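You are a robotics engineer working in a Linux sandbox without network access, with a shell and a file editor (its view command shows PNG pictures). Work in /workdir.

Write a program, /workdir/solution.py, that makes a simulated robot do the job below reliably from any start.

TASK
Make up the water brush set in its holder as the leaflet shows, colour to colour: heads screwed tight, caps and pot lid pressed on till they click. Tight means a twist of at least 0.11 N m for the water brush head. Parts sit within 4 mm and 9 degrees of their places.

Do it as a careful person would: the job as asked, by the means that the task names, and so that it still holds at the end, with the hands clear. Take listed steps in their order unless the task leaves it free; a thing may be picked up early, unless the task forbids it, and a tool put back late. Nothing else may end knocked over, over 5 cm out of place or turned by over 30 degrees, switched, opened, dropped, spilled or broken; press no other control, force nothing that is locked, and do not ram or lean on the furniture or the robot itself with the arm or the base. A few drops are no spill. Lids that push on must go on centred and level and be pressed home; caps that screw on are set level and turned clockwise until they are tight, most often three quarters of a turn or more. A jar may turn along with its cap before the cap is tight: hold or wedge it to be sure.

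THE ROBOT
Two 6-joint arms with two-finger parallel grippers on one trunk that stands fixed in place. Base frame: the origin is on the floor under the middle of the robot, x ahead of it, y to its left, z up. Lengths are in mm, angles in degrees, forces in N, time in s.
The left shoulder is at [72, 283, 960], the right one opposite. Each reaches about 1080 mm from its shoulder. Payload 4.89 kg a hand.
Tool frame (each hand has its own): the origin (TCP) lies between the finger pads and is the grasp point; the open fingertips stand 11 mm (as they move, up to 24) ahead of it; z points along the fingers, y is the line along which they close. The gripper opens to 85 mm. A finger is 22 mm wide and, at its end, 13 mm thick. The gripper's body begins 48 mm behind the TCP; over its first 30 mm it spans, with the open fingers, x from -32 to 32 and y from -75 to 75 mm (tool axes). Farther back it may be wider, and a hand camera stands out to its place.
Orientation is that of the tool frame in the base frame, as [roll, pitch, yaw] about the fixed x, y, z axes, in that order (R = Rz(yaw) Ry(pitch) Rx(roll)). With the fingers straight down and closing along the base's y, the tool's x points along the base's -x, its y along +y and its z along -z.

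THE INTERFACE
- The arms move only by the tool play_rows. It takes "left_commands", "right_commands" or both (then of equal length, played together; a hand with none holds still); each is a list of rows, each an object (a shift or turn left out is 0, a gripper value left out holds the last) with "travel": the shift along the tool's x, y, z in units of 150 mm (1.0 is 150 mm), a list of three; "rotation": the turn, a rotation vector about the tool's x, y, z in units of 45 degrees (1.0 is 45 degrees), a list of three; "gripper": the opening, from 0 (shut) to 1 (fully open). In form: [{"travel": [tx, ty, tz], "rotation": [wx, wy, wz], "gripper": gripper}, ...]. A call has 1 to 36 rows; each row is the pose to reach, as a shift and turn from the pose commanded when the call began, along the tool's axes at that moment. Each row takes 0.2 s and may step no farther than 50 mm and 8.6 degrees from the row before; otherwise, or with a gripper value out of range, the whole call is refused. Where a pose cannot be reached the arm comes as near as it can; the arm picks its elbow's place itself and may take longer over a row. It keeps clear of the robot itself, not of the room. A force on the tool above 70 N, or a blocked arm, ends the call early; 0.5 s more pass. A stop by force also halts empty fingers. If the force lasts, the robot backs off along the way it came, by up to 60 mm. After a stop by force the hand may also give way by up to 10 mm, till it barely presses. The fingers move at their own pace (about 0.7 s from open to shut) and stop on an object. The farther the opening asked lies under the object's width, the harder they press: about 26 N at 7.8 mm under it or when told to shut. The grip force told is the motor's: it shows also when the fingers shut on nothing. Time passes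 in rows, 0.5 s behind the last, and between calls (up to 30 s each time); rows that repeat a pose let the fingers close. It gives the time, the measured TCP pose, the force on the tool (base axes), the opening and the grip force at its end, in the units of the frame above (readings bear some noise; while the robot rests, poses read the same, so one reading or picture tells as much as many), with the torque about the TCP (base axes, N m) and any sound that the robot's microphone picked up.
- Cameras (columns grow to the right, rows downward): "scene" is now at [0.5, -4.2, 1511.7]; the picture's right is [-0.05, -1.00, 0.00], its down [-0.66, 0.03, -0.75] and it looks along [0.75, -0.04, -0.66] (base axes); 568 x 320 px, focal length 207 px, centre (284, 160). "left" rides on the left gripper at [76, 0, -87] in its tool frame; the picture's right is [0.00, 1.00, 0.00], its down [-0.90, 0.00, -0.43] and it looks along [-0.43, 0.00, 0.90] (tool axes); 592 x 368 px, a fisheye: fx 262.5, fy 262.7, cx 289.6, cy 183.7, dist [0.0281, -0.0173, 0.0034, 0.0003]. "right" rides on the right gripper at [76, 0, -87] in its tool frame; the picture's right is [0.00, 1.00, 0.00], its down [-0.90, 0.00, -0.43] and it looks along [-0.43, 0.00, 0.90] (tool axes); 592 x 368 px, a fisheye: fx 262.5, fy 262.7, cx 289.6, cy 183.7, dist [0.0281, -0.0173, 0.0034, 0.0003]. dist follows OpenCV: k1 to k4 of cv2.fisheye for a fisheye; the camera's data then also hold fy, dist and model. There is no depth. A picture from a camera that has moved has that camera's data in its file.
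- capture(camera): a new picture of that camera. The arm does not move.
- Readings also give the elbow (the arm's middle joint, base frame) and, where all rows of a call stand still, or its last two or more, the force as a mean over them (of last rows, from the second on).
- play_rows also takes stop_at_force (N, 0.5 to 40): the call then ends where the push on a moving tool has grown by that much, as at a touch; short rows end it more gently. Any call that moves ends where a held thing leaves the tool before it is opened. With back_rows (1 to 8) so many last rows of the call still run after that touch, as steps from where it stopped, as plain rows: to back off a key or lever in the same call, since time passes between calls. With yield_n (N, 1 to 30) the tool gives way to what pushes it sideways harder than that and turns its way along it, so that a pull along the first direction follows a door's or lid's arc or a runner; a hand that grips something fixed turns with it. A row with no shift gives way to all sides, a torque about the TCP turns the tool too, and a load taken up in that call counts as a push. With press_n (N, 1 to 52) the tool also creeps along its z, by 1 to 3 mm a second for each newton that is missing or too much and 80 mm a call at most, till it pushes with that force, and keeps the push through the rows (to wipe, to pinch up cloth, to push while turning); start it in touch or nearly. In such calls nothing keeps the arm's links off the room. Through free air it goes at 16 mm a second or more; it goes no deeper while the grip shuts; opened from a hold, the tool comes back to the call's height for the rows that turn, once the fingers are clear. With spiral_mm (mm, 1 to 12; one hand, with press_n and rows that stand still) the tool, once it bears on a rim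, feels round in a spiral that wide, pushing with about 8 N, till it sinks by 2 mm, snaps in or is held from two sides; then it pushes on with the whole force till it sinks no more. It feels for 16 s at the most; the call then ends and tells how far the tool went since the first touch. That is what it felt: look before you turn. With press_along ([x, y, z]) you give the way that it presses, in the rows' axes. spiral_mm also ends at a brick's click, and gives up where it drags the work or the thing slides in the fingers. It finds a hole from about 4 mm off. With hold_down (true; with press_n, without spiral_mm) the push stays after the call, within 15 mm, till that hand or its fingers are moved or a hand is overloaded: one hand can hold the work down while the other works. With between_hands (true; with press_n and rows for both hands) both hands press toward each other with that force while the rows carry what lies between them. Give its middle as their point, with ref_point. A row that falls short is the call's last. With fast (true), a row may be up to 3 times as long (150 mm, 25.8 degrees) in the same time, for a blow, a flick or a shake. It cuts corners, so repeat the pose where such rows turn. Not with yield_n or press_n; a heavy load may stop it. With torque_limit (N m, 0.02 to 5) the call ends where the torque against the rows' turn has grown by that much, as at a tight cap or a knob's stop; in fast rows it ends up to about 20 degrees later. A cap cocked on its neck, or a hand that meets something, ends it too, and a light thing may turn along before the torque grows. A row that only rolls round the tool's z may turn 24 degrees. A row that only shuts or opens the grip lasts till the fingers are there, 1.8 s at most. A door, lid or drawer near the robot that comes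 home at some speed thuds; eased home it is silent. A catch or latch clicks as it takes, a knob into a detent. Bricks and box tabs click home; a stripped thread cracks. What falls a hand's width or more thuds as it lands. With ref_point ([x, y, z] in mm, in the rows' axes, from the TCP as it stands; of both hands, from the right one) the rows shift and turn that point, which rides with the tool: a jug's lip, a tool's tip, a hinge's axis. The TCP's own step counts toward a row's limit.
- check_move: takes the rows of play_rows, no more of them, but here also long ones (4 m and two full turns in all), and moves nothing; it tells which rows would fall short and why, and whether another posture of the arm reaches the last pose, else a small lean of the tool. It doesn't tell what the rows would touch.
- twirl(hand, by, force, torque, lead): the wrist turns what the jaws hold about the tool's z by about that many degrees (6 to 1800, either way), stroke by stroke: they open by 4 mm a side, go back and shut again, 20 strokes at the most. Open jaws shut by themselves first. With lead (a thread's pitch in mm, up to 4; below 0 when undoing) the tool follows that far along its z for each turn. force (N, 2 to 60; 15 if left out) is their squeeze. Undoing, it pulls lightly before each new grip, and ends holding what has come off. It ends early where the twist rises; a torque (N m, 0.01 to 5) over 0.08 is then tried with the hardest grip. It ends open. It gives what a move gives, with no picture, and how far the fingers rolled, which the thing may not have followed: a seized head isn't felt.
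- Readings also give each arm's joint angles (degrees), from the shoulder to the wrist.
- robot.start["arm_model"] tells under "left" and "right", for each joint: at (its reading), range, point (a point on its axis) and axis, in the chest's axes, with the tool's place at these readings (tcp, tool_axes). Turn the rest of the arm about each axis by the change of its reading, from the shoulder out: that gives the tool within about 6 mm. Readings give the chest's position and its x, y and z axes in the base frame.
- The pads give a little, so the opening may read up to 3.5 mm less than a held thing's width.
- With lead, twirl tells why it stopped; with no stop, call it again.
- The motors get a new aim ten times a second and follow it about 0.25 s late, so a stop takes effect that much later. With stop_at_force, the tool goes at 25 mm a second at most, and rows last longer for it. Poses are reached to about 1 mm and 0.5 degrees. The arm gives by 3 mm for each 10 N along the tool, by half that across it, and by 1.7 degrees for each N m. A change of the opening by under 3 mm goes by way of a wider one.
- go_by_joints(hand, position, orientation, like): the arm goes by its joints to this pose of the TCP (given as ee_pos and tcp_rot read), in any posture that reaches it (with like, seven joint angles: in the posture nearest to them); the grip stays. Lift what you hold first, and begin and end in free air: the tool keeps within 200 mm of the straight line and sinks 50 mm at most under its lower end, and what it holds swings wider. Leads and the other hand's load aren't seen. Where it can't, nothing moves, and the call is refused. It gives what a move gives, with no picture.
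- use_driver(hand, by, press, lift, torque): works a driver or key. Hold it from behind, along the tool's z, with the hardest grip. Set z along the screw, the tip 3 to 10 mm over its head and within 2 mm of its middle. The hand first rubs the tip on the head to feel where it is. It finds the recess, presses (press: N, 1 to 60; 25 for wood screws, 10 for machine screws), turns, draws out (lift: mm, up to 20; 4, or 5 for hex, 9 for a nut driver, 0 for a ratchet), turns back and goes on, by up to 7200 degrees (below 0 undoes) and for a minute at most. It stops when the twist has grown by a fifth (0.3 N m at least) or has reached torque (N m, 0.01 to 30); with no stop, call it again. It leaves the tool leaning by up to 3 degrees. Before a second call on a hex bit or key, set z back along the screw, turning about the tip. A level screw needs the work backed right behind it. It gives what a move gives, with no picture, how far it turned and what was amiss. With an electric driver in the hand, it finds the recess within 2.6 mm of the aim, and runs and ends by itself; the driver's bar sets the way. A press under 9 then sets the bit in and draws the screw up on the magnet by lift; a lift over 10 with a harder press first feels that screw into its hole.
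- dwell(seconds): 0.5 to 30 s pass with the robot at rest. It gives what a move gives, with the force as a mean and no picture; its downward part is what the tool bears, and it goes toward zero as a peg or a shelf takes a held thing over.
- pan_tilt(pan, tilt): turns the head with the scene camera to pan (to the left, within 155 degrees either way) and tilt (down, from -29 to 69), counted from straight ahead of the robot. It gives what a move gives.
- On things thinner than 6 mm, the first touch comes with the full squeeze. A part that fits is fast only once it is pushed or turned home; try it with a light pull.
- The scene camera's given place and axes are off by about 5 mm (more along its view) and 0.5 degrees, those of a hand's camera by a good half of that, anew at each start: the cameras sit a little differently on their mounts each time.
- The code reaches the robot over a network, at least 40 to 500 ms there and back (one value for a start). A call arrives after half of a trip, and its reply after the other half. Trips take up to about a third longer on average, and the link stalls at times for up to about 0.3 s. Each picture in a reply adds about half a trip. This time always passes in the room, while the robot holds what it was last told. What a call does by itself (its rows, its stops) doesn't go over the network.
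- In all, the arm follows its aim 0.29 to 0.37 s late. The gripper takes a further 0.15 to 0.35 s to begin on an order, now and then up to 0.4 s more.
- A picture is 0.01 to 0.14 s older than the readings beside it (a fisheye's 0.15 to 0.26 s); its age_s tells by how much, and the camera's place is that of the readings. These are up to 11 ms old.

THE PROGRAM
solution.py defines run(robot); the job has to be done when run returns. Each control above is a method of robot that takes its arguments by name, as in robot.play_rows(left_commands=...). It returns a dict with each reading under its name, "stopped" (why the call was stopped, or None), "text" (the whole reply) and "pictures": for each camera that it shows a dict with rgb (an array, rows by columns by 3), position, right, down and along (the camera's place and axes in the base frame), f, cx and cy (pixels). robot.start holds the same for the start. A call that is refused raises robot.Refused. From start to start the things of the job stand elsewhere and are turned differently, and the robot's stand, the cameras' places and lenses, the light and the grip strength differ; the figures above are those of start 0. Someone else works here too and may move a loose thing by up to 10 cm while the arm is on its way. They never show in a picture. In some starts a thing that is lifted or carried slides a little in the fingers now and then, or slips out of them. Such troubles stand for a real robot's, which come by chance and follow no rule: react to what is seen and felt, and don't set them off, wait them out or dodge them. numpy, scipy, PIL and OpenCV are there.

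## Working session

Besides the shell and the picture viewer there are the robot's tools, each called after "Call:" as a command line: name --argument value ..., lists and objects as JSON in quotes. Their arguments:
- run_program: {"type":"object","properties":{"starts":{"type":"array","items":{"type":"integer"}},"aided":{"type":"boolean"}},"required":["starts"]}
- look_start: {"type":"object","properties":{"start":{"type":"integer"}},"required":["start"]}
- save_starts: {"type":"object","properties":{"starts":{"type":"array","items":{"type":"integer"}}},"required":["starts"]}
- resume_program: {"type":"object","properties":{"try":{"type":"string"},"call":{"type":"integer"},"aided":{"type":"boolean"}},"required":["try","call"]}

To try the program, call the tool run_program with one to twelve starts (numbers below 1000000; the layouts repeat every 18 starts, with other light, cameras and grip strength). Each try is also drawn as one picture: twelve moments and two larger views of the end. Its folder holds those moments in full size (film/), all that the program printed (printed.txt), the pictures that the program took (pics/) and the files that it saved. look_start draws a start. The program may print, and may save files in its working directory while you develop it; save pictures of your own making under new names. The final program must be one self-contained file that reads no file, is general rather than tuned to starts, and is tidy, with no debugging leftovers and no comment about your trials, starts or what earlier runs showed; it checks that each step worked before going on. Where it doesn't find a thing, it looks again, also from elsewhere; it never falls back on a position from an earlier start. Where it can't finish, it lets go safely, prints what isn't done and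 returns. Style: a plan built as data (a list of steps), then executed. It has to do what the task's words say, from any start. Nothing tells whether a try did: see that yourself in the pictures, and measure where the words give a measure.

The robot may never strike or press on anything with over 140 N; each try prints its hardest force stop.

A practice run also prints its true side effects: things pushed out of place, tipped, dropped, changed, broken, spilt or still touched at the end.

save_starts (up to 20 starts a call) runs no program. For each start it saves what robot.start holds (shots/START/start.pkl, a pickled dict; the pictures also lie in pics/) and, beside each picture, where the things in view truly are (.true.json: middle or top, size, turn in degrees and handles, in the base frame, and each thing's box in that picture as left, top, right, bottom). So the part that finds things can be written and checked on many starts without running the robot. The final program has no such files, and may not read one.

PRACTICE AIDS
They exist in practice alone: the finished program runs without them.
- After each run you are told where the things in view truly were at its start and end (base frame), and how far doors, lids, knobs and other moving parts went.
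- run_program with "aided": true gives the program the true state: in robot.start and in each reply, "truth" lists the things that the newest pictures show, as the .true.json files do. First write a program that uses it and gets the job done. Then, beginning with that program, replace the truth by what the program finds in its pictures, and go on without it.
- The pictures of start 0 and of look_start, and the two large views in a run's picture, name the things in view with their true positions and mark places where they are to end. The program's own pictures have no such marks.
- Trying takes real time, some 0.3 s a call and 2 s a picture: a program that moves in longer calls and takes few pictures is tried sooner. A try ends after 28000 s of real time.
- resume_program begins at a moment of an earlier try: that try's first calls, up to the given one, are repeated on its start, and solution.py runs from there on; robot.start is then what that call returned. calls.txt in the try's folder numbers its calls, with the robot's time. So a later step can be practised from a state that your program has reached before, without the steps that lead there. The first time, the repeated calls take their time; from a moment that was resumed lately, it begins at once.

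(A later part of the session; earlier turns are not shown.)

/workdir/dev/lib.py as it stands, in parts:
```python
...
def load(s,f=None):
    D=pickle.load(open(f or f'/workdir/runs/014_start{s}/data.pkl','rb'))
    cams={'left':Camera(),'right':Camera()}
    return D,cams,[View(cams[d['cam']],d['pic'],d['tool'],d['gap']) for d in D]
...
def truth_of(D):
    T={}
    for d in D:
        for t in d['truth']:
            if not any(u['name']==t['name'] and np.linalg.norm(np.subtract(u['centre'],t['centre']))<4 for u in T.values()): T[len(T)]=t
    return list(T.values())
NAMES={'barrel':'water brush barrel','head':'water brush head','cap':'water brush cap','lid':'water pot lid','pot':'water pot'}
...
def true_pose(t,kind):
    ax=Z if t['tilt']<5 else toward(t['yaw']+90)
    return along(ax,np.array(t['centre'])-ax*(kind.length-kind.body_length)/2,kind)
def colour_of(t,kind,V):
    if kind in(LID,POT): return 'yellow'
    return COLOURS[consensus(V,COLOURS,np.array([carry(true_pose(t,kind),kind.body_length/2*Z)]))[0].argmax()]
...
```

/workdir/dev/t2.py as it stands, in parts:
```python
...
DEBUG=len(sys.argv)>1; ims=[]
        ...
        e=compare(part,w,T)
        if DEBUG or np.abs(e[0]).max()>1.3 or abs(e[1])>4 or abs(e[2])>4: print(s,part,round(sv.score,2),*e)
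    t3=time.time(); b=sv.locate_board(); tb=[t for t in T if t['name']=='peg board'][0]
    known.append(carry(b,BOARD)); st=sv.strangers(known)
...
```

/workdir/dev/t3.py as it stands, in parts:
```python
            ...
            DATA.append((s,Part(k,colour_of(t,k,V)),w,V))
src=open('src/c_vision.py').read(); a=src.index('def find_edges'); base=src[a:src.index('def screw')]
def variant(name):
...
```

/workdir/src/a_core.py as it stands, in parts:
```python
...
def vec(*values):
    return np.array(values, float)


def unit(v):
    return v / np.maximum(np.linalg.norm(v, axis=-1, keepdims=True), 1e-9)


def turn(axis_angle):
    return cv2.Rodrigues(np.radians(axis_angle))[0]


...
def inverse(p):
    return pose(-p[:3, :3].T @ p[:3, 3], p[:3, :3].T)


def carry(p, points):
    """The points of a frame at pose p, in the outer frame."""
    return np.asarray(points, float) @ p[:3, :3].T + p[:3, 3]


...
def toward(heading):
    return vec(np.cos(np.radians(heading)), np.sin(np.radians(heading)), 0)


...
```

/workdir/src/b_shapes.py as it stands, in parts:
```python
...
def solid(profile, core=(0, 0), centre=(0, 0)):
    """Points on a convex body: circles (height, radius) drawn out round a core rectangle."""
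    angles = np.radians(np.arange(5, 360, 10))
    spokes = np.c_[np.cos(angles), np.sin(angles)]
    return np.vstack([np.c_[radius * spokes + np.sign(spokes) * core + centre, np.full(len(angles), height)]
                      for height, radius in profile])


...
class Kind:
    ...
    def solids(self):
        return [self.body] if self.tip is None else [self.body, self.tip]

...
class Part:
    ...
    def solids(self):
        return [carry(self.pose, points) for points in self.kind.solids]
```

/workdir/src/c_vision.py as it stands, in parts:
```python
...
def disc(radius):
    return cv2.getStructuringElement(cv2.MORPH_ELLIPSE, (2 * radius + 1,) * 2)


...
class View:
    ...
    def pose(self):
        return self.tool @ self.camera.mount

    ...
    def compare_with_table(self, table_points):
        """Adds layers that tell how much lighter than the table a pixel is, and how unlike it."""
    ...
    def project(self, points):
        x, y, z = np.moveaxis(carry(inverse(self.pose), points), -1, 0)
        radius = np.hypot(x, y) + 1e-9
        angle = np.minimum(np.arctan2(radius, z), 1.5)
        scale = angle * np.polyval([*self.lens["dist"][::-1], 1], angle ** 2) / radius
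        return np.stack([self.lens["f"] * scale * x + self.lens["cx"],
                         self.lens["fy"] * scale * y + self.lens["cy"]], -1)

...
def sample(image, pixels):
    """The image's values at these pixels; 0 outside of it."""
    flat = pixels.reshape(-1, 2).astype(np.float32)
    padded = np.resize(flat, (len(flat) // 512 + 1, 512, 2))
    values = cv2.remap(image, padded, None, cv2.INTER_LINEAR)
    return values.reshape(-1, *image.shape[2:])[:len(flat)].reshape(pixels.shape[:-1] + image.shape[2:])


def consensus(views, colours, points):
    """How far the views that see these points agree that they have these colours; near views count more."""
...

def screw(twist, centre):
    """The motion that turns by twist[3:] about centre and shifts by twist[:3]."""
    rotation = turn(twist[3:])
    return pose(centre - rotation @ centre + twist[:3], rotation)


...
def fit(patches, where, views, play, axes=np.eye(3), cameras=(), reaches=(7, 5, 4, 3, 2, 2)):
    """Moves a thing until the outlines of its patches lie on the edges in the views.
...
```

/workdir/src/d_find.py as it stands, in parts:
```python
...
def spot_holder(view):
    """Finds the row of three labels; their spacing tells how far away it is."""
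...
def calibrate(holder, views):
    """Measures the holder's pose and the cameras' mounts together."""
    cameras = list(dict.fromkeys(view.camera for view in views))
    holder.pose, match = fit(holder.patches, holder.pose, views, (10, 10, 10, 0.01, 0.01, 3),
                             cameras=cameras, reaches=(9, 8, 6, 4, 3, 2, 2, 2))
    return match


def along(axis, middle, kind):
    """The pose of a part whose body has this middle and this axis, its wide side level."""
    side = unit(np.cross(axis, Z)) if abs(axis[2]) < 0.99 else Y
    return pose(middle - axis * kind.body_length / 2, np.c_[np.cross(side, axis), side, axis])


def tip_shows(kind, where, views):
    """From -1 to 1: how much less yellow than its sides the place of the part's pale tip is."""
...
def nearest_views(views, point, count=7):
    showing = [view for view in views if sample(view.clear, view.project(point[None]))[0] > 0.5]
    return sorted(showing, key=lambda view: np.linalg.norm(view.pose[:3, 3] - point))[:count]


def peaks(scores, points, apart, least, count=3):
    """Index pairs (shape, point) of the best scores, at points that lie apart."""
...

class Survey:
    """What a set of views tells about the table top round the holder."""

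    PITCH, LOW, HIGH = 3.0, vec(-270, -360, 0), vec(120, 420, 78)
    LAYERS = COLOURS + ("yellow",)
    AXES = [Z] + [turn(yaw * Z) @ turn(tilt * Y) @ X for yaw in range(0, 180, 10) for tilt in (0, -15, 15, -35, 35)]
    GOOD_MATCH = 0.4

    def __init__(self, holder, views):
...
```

View /workdir/pics/t.png

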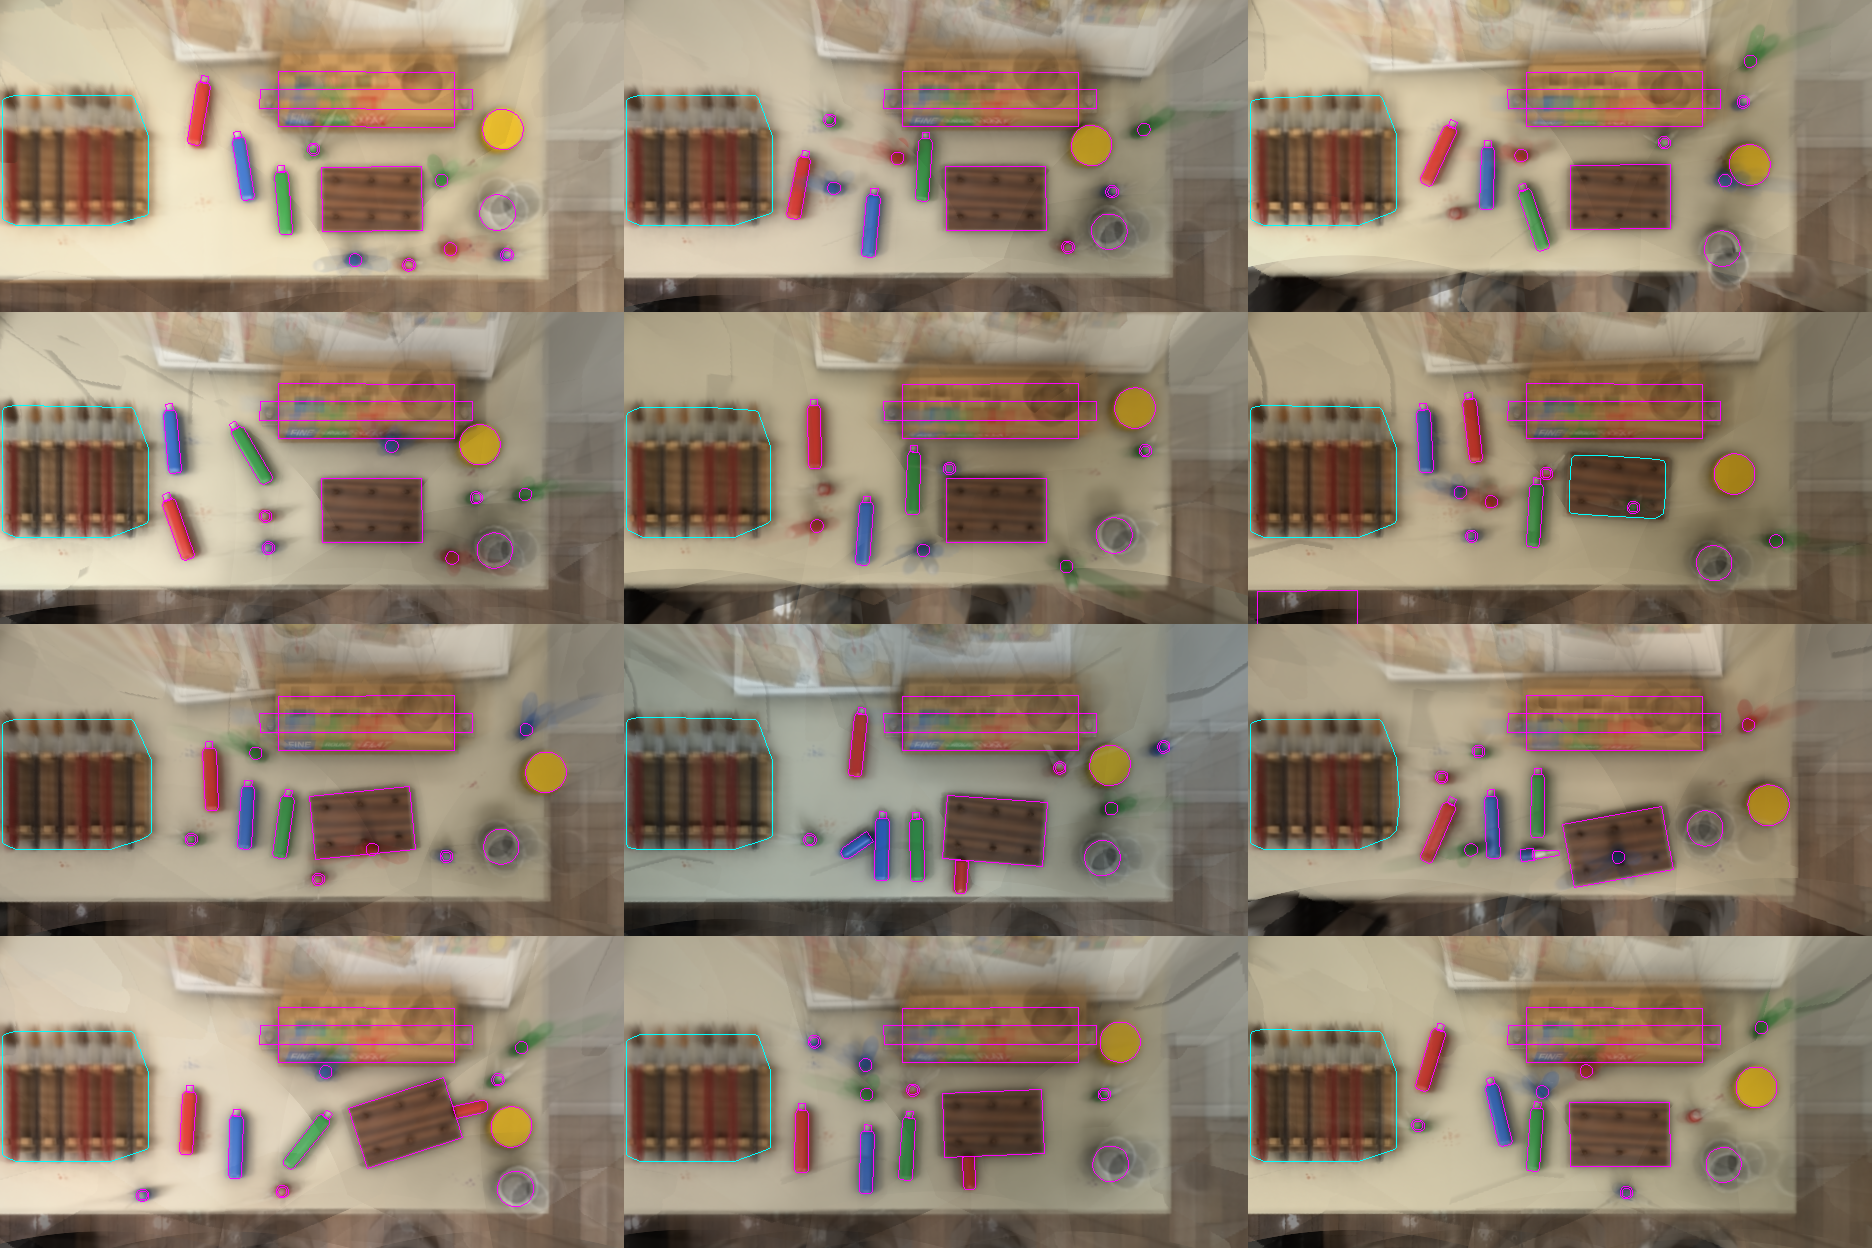

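```bash
cd /workdir && python - <<'E'
s=open('src/d_find.py').read()
s=s[:s.index("class Survey")]+'''def resting(kind, where, support):
    """The pose nearest to where at which the part stands or lies flat on a support of this height."""
    middle, axis = carry(where, kind.body_length / 2 * Z), where[:3, 2]
    if axis[2] > 0.7:
        return pose((*middle[:2], support))
    return along(unit(axis * (1, 1, 0)), vec(*middle[:2], support + kind.depth / 2), kind)


class Survey:
    """What a set of views tells about the table top round the holder."""

    PITCH, LOW, HIGH = 3.0, vec(-270, -360, 0), vec(120, 420, 78)
    LAYERS = COLOURS + ("yellow",)
    AXES = [Z] + [turn(yaw * Z) @ turn(tilt * Y) @ X for yaw in range(0, 180, 12) for tilt in (0, -20, 20, -45, 45)]
    FAIR_MATCH, GOOD_MATCH = 0.4, 0.65

    def __init__(self, holder, views):
        self.views, self.holder = views, holder
        self.origin = carry(holder.pose, -HOLDER_HEIGHT * Z) + self.LOW
        self.cubes = self.grid(self.PITCH, np.arange(0, self.HIGH[2], self.PITCH))
        self.agreed = dict(zip(self.LAYERS, np.moveaxis(consensus(views, self.LAYERS, self.cubes), -1, 0)))
        for colour in self.LAYERS:
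            self.take_out(colour, holder.pose, HOLDER_SOLIDS[0])
        apron = carry(holder.pose, [(x, y, -HOLDER_HEIGHT) for x in range(-180, -40, 5) for y in range(-220, 220, 5)])
        for view in views:
            view.compare_with_table(apron)
        self.board = self.locate_board()

    def grid(self, pitch, heights):
        steps = [np.arange(0, span, pitch) for span in (self.HIGH - self.LOW)[:2]]
        return self.origin + np.stack(np.meshgrid(*steps, heights, indexing="ij"), -1)

    def level(self, layer, height, pitch):
        """The points of a level grid, and the views' consensus on a layer there."""
        points = self.grid(pitch, [height])[:, :, 0]
        return points, consensus(self.views, [layer], points)[..., 0]

    def take_out(self, colour, where, body):
        cells = np.nonzero(self.agreed[colour] > 0.1)
        local = carry(inverse(where), self.cubes[cells])
        self.agreed[colour][cells] *= ((local < body.min(0) - 2) | (local > body.max(0) + 2)).any(1)

    def colour_at(self, colour, points):
        cells = np.moveaxis(np.int32((points - self.origin) / self.PITCH + 0.5), -1, 0)
        flat = np.ravel_multi_index(tuple(cells), self.cubes.shape[:3], mode="clip")
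        return self.agreed[colour].flat[flat] * (points[..., 2] > self.origin[2])

    def support_under(self, point):
        """The height of the table, the peg board or the holder, whichever lies under the point."""
        for where, box in ((self.holder.pose, HOLDER_SOLIDS[0]), (self.board, BOARD)):
            if where is not None:
                local = carry(inverse(where), point)
                if ((local > box.min(0)) & (local < box.max(0)))[:2].all():
                    return where[2, 3] + box[:, 2].max()
        return self.origin[2]

    def colour_guesses(self, kind, colour):
        """Rival poses for each likely place: one with colour inside of the body and none around it."""
        smooth = ndimage.uniform_filter(self.agreed[colour], 3)
        middles = self.cubes[(smooth > 0.2) & (smooth > 0.93 * ndimage.maximum_filter(smooth, 5))]
        length, radius, spokes = kind.body_length, kind.width / 2, solid([(0, 1)])[::6]
        heights = np.linspace(4, length - 4, int(length / 20) + 2)[:, None, None] * Z
        axes, scores = self.AXES if kind in (BARREL, CAP) else [Z], []
        for axis in axes:
            inside, around, ends = (
                self.colour_at(colour, middles[:, None, None] + carry(along(axis, 0, kind), probes)).mean(1)
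                for probes in (heights + (radius - 4) * spokes, heights + (radius + 6) * spokes,
                               vec([-5 * Z, (length + 5) * Z])))
            scores.append(inside.mean(1) - 0.4 * around.mean(1) - 0.2 * around.max(1) - 0.2 * ends.mean(1))
        for axis, middle in peaks(np.array(scores), middles, max(14, length / 2), 0.05, count=8):
            axis, middle = axes[axis], middles[middle]
            if kind is HEAD:
                views = nearest_views(self.views, middle)
                lying = [along(toward(heading), middle, kind) for heading in range(0, 360, 12)]
                yield [along(Z, middle, kind), max(lying, key=lambda p: tip_shows(kind, p, views))]
            else:
                yield [along(way, middle, kind) for way in (axis, -axis) if way[2] > -0.9]

    def pot_guesses(self):
        """The likely poses: a light ring round a darker inside."""
        radii = 1.5 * np.hypot(*np.mgrid[-15:16, -15:16])
        rim, inside = np.abs(radii - 20.7) < 1.3, np.abs(radii - 16) < 2
        for base in (0, BOARD_TOP, HOLDER_HEIGHT + RECESS[2], HOLDER_HEIGHT):
            points, light = self.level("light", base + POT.length, 1.5)
            scores = cv2.filter2D(light, -1, rim / rim.sum() - inside / inside.sum())
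            points = points.reshape(-1, 3)
            for _, best in peaks(scores.reshape(1, -1), points, 25, 0.05, count=4):
                yield [pose(points[best] - POT.length * Z)]

    def rate(self, part, where, match, views):
        """How well a fitted pose explains the views."""
        kind, score = part.kind, match or 0
        if kind.tip is not None:
            score *= 0.8 + 0.3 * tip_shows(kind, where, views) + 0.15 * (kind is HEAD) * where[2, 2]
        if kind is not POT:
            probes = solid([(height, kind.depth / 2 - 3) for height in np.linspace(3, kind.body_length - 3, 6)])
            score *= min(self.colour_at(part.colour, carry(where, probes)).mean() / 0.35, 1)
        return score

    def locate(self, part):
        """The pose at which the part matches the views best, or None. Flat on its support is likeliest."""
        kind, best = part.kind, (self.FAIR_MATCH, None)
        for rivals in self.pot_guesses() if kind is POT else self.colour_guesses(kind, part.colour):
            middle = carry(rivals[0], kind.body_length / 2 * Z)
            views = nearest_views(self.views, middle)
            for guess in rivals if len(views) > 1 else []:
                free, free_match = fit(part.patches, guess, views, FREE)
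                flat = resting(kind, free, self.support_under(carry(free, kind.body_length / 2 * Z)))
                flat, flat_match = fit(part.patches, flat, views, SLIDING, reaches=(4, 3, 2, 2))
                if DEBUG: print('     ', part, free[:3, 3], free[:3, 2], round(self.rate(part, free, free_match, views), 2), round(self.rate(part, flat, flat_match, views), 2))  #DEV
                best = max(best, (self.rate(part, free, free_match, views) - 0.15, free),
                           (self.rate(part, flat, flat_match, views), flat), key=lambda rival: rival[0])
            if best[0] > self.GOOD_MATCH:
                break
        self.score = best[0]  #DEV
        if best[1] is not None and kind is not POT:
            self.take_out(part.colour, best[1], kind.body)
        return best[1]

    def locate_board(self):
        """The peg board is a dark oblong with a lighter surround."""
        points, light = self.level("light", BOARD_TOP, self.PITCH)
        offsets = self.PITCH * np.moveaxis(np.mgrid[-30:31, -30:31, 0:1], 0, -1)[:, :, 0]
        turns, scores = [turn(yaw * Z) for yaw in range(-90, 90, 6)], []
        for rotation in turns:
            beyond = (np.abs(offsets @ rotation) - BOARD.max(0))[..., :2].max(2)
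            inside, around = beyond < -2, np.abs(beyond - 6) < 4
            scores.append(cv2.filter2D(np.clip(light + 1, 0, 1), -1, around / around.sum() - inside / inside.sum(),
                                       borderType=cv2.BORDER_CONSTANT).ravel())
        points = points.reshape(-1, 3)
        for rotation, middle in peaks(np.array(scores), points, 40, 0.3):
            guess = pose(points[middle] - BOARD_TOP * Z, turns[rotation])
            where, match = fit([(BOARD, "dark")], guess, self.views, SLIDING)
            if match and match > self.FAIR_MATCH:
                return where
        return None

    def strangers(self, known):
        """The points covered by each larger thing on the table that is not among the known solids."""
        points, foreign = self.level("foreign", 14, self.PITCH)
        explained = np.zeros(foreign.shape, np.uint8)
        for body in known:
            cv2.fillConvexPoly(explained, cv2.convexHull(np.int32((body - self.origin)[:, 1::-1] / self.PITCH)), 1)
        mask = np.uint8(foreign > 0.55) & (1 - cv2.dilate(explained, disc(3)))
        mask[points[..., 0] > self.holder.pose[0, 3] + 30] = 0
        solid_part = cv2.dilate(cv2.morphologyEx(mask, cv2.MORPH_OPEN, disc(3)), disc(18))
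        count, labels, stats, _ = cv2.connectedComponentsWithStats(cv2.dilate(mask & solid_part, disc(4)))
        inland = (stats[:, cv2.CC_STAT_TOP] > 0) & (stats[:, cv2.CC_STAT_LEFT] > 0)
        blobs = [points[(labels == i) & (mask > 0)] for i in range(1, count) if inland[i]]
        return [blob for blob in blobs if len(blob) * self.PITCH ** 2 > 400]
'''
open('src/d_find.py','w').write(s)
s=open('src/c_vision.py').read()
s=s.replace("def screw(twist, centre):",'''FREE, SLIDING = (8, 8, 8, 8, 8, 8), (8, 8, 0.01, 0.01, 0.01, 8)


def screw(twist, centre):''')
open('src/c_vision.py','w').write(s)
s=open('dev/t2.py').read()
s=s.replace("b=sv.locate_board()","b=sv.board").replace("np.abs(e[0]).max()>1.3","np.abs(e[0][:2]).max()>1 or abs(e[0][2])>2")
open('dev/t2.py','w').write(s)
E
python dev/t2.py
```

```text
1 red head NONE
1 [0.99 0.94 0.82 0.86 0.86 0.89 0.72 0.83 0.4  0.86 0.9 ] [0.01 0.  ] 0.2 times [1. 3. 9. 0.]
2 red head NONE
2 [1.   0.87 0.84 0.89 0.95 0.92 0.71 0.79 0.4  0.85 0.87] [0.18 0.07] 0.1 times [1. 3. 9. 0.]
3 red head NONE
3 [0.88 0.86 0.86 0.85 0.87 0.8  0.63 0.62 0.4  0.67 0.85] [ 1.9  -0.86] 0.5 times [ 2.  3. 14.  0.]
4 red head NONE
4 [0.92 0.79 0.79 0.76 0.9  0.85 0.72 0.76 0.4  0.79 0.87] [0.08 0.01] 0.1 times [1. 2. 9. 0.]
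5 [0.91 0.9  0.88 0.91 0.84 0.89 0.66 0.69 0.78 0.72 0.87] [ 0.41 -0.36] 0.0 times [1. 3. 9. 0.]
6 [0.97 0.9  0.78 0.79 0.86 0.89 0.68 0.85 0.76 0.78 0.87] [-0.38  0.31] 0.6 times [1. 3. 8. 0.]
8 [0.98 0.97 0.81 0.87 0.92 0.82 0.66 0.78 0.7  0.81 0.9 ] [-0.29 -0.15] -0.3 times [1. 2. 8. 0.]
9 blue cap 0.79 [-0.22 -0.33 -0.56] 1.0 -177.6
9 [0.86 0.81 0.88 0.79 0.86 0.8  0.64 0.76 0.8  0.78 0.88] [0.29 0.17] 0.7 times [ 1.  2. 10.  0.]
12 blue head 0.77 [-0.24 -0.43  0.71] -3.0 175.9
12 [0.85 0.92 0.76 0.85 0.72 0.84 0.77 0.72 0.74 0.7  0.86] [1.12 0.45] -0.5 times [1. 3. 8. 0.]
13 red cap 0.8 [ 0.41 -0.06 -0.59] 1.0 -177.0
13 red head NONE
13 [0.97 0.97 0.84 0.78 0.94 0.8  0.71 0.76 0.4  0.73 0.82] [-0.03  0.15] 0.1 times [1. 2. 9. 0.]
14 [0.9  0.87 0.91 0.87 0.9  0.77 0.68 0.73 0.75 0.75 0.88] [0.36 0.31] 0.6 times [ 1.  2. 10.  0.]
15 [0.94 0.91 0.88 0.86 0.9  0.78 0.72 0.85 0.89 0.79 0.9 ] [0.2  0.05] 0.1 times [ 2.  4. 12.  0.]
```

View /workdir/pics/t.png

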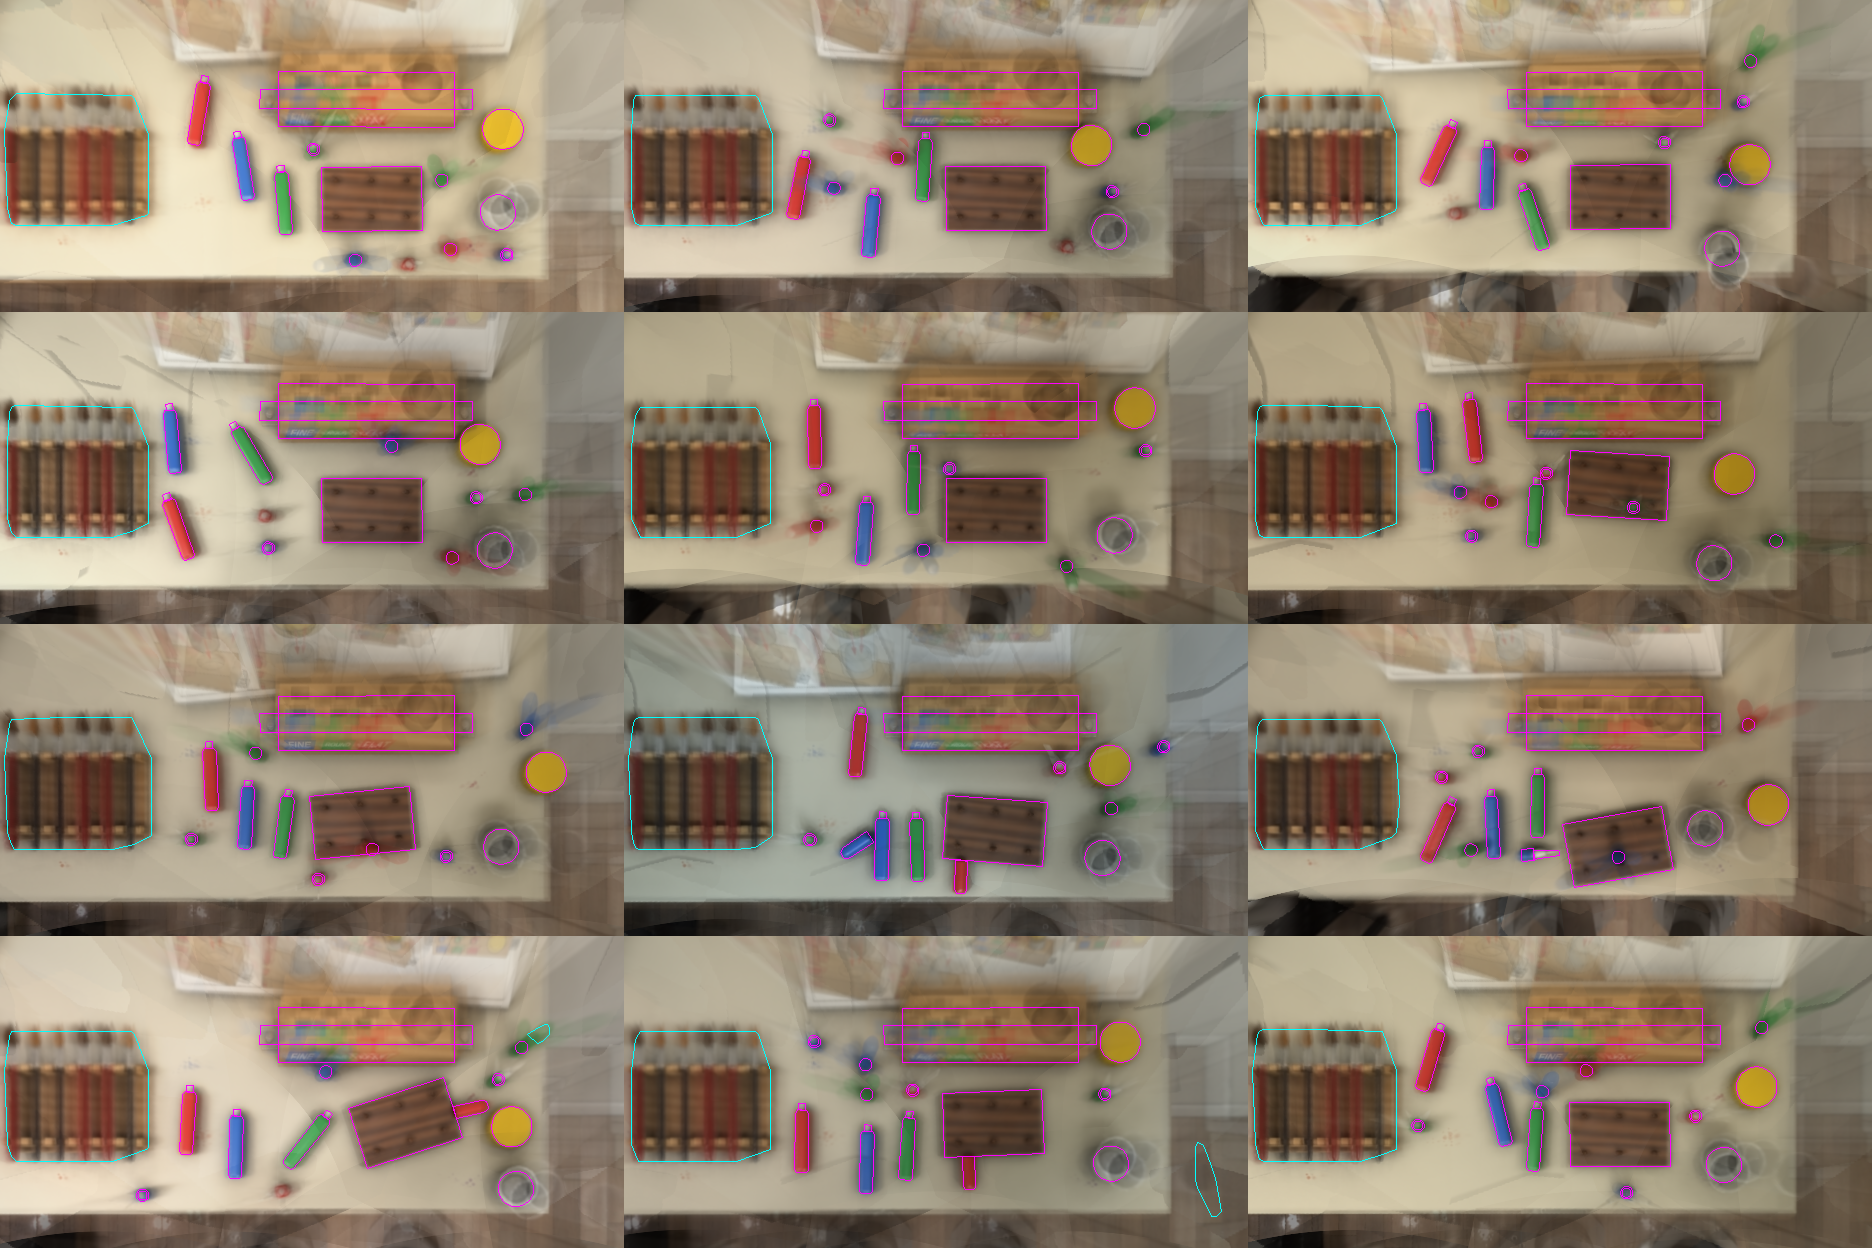

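```bash
cd /workdir && python dev/t2.py 4 | grep -A0 "red head" | cut -c1-150; cat > dev/t.py <<'E'
exec(open('dev/lib.py').read())
for s in S:
    D,cams,V=load(s); T=truth_of(D); h=spot_holder(V[0]); calibrate(h,V)
    out=[]
    for t in [t for t in T if t['name']==NAMES['head']]:
        k=HEAD; p=Part(k,colour_of(t,k,V)); w=true_pose(t,k)
        if p.colour=='red':
            c=carry(w,7.5*Z); vs=nearest_views(V,c); print(s,consensus(V,['red'],c+vec(*[(0,0,z) for z in(-4,0,4)])).ravel(),[(round(float(sample(v.shade['red'],v.project(c[None]))[0]),1),int(v.tint['red'][tuple(slice(int(u)-12,int(u)+12) for u in v.project(c)[::-1])].sum())) for v in vs])
E
python dev/t.py
```

```text
      red head [865.76 -65.42 775.88] [-0.24  0.11  0.96] 0.2 0.14
      red head [856.67 -66.92 781.47] [0.97 0.06 0.25] 0.2 0.14
      red head [833.99 287.24 745.85] [-0.01 -0.04  1.  ] 0.27 0.21
      red head [826.74 293.26 754.21] [ 0.99 -0.02 -0.13] 0.21 0.18
      red head [780.44 262.05 755.03] [ 0.05 -0.14  0.99] 0.14 0.1
      red head [787.33 256.71 755.25] [-0.76  0.61 -0.21] 0.12 0.06
      red head [833.92 261.64 745.73] [-0.01 -0.2   0.98] 0.22 0.14
      red head [825.21 259.14 756.03] [ 0.99 -0.01 -0.13] 0.24 0.13
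      red head [765.02 258.09 757.61] [ 0.07 -0.02  1.  ] 0.12 0.11
      red head [768.74 267.1  766.31] [-0.27 -0.96  0.1 ] 0.15 0.08
      red head [791.16 287.28 745.58] [ 0.01 -0.07  1.  ] 0.17 0.12
      red head [801.37 284.9  756.22] [-0.94  0.32 -0.13] 0.12 0.09
      red head [797.17 261.   752.8 ] [ 0.01 -0.14  0.99] 0.09 0.11
      red head [808.24 255.29 755.82] [-0.72  0.66 -0.21] 0.11 0.06
      red head [809.62 286.54 746.7 ] [-0.   -0.06  1.  ] 0.17 0.13
      red head [814.41 288.91 753.73] [-0.95  0.29 -0.13] 0.12 0.09
4 red head NONE
1 [0.84 0.84 0.6 ] [(1.0, 99), (1.0, 252), (1.0, 55), (0.0, 19), (1.0, 80), (1.0, 93), (1.0, 44)]
2 [0.98 0.98 0.92] [(1.0, 126), (1.0, 49), (1.0, 63), (1.0, 33), (1.0, 184), (1.0, 48), (1.0, 85)]
3 [0.79 0.64 0.34] [(0.0, 15), (0.3, 29), (1.0, 85), (1.0, 103), (1.0, 90), (1.0, 77), (0.6, 37)]
4 [0.98 0.98 0.87] [(1.0, 49), (1.0, 123), (1.0, 94), (1.0, 49), (1.0, 69), (1.0, 139), (1.0, 59)]
5 [0.86 0.76 0.52] [(1.0, 39), (0.3, 28), (0.0, 13), (1.0, 110), (1.0, 123), (1.0, 84), (1.0, 107)]
6 [0.99 0.99 0.89] [(1.0, 0), (1.0, 60), (1.0, 146), (1.0, 97), (1.0, 170), (1.0, 103), (1.0, 68)]
8 [0.92 0.9  0.85] [(1.0, 0), (1.0, 152), (1.0, 65), (1.0, 70), (1.0, 153), (1.0, 114), (0.0, 30)]
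9 [0.99 0.99 0.93] [(1.0, 336), (1.0, 154), (1.0, 46), (1.0, 45), (1.0, 121), (1.0, 153), (1.0, 90)]
12 [0.97 0.92 0.5 ] [(0.7, 41), (1.0, 67), (1.0, 74), (1.0, 91), (1.0, 76), (1.0, 57), (1.0, 41)]
13 [0.98 0.95 0.64] [(1.0, 67), (1.0, 127), (1.0, 56), (1.0, 81), (1.0, 159), (0.7, 34), (1.0, 94)]
14 [0.99 0.87 0.62] [(1.0, 362), (1.0, 115), (1.0, 212), (0.0, 37), (1.0, 96), (1.0, 58), (1.0, 77)]
15 [0.71 0.7  0.54] [(1.0, 177), (0.0, 4), (0.0, 8), (1.0, 108), (1.0, 60), (1.0, 177), (1.0, 98)]
```

```bash
cd /workdir && python - <<'E'
s=open('src/d_find.py').read()
s=s.replace('''self.agreed[colour], 3)
''','''self.agreed[colour], 3) * (self.cubes[..., 2] > self.origin[2] + 5)
''')
s=s.replace("0.05, count=8)","0.05, count=12)").replace("self.PITCH ** 2 > 400]","self.PITCH ** 2 > 700]")
open('src/d_find.py','w').write(s)
E
python dev/t2.py; python dev/t2.py 3 4| grep "red head" | cut -c1-150
```

```text
1 [0.99 0.94 0.82 0.86 0.86 0.89 0.72 0.83 0.79 0.86 0.9 ] [0.01 0.  ] 0.2 times [ 2.  4. 10.  0.]
2 [1.   0.87 0.84 0.89 0.95 0.92 0.71 0.79 0.72 0.85 0.87] [0.18 0.07] 0.1 times [ 2.  4. 12.  0.]
3 [0.88 0.86 0.86 0.85 0.87 0.8  0.63 0.62 0.74 0.67 0.85] [ 1.9  -0.86] 0.5 times [ 2.  4. 20.  0.]
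4 [0.92 0.79 0.79 0.76 0.9  0.85 0.72 0.76 0.74 0.79 0.87] [0.08 0.01] 0.1 times [ 1.  3. 10.  0.]
5 [0.91 0.9  0.88 0.91 0.84 0.89 0.66 0.69 0.78 0.72 0.87] [ 0.41 -0.36] 0.0 times [ 2.  4. 12.  0.]
6 [0.97 0.9  0.78 0.79 0.86 0.89 0.68 0.85 0.76 0.77 0.87] [-0.38  0.31] 0.6 times [ 2.  4. 12.  0.]
8 [0.98 0.97 0.81 0.87 0.92 0.82 0.66 0.78 0.7  0.82 0.9 ] [-0.29 -0.15] -0.3 times [2. 4. 9. 0.]
9 blue cap 0.79 [-0.22 -0.33 -0.56] 1.0 -177.6
9 [0.86 0.81 0.88 0.79 0.86 0.8  0.64 0.76 0.8  0.78 0.88] [0.29 0.17] 0.7 times [ 1.  3. 16.  0.]
12 blue head 0.77 [-0.24 -0.43  0.71] -3.0 175.9
12 [0.85 0.92 0.76 0.85 0.72 0.84 0.77 0.72 0.74 0.7  0.86] [1.12 0.45] -0.5 times [1. 2. 8. 0.]
13 red cap 0.8 [ 0.41 -0.06 -0.59] 1.0 -177.0
13 [0.97 0.97 0.84 0.78 0.94 0.8  0.71 0.76 0.72 0.73 0.82] [-0.03  0.15] 0.1 times [1. 3. 8. 0.]
14 [0.9  0.87 0.91 0.87 0.9  0.77 0.68 0.73 0.75 0.75 0.88] [0.36 0.31] 0.6 times [ 2.  4. 11.  0.]
15 [0.94 0.91 0.88 0.86 0.9  0.78 0.72 0.85 0.89 0.79 0.9 ] [0.2  0.05] 0.1 times [ 2.  4. 12.  0.]
      red head [817.4  -57.01 772.69] [-0.35 -0.38  0.86] 0.27 0.23
      red head [808.69 -58.1  773.48] [0.9  0.03 0.43] 0.25 0.2
      red head [693.11 139.62 740.02] [-0.01  0.01  1.  ] 0.73 0.74
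      red head [690.1  133.13 746.54] [ 0.51  0.86 -0.01] 0.3 0.31
3 red head 0.74 [ 0.04 -0.22  1.2 ] 0.0 0
      red head [755.16  68.02 740.58] [-0.  0.  1.] 0.75 0.74
      red head [747.55  69.62 745.54] [ 0.97 -0.26 -0.03] 0.31 0.31
4 red head 0.74 [0.13 0.15 1.42] 0.0 0
```

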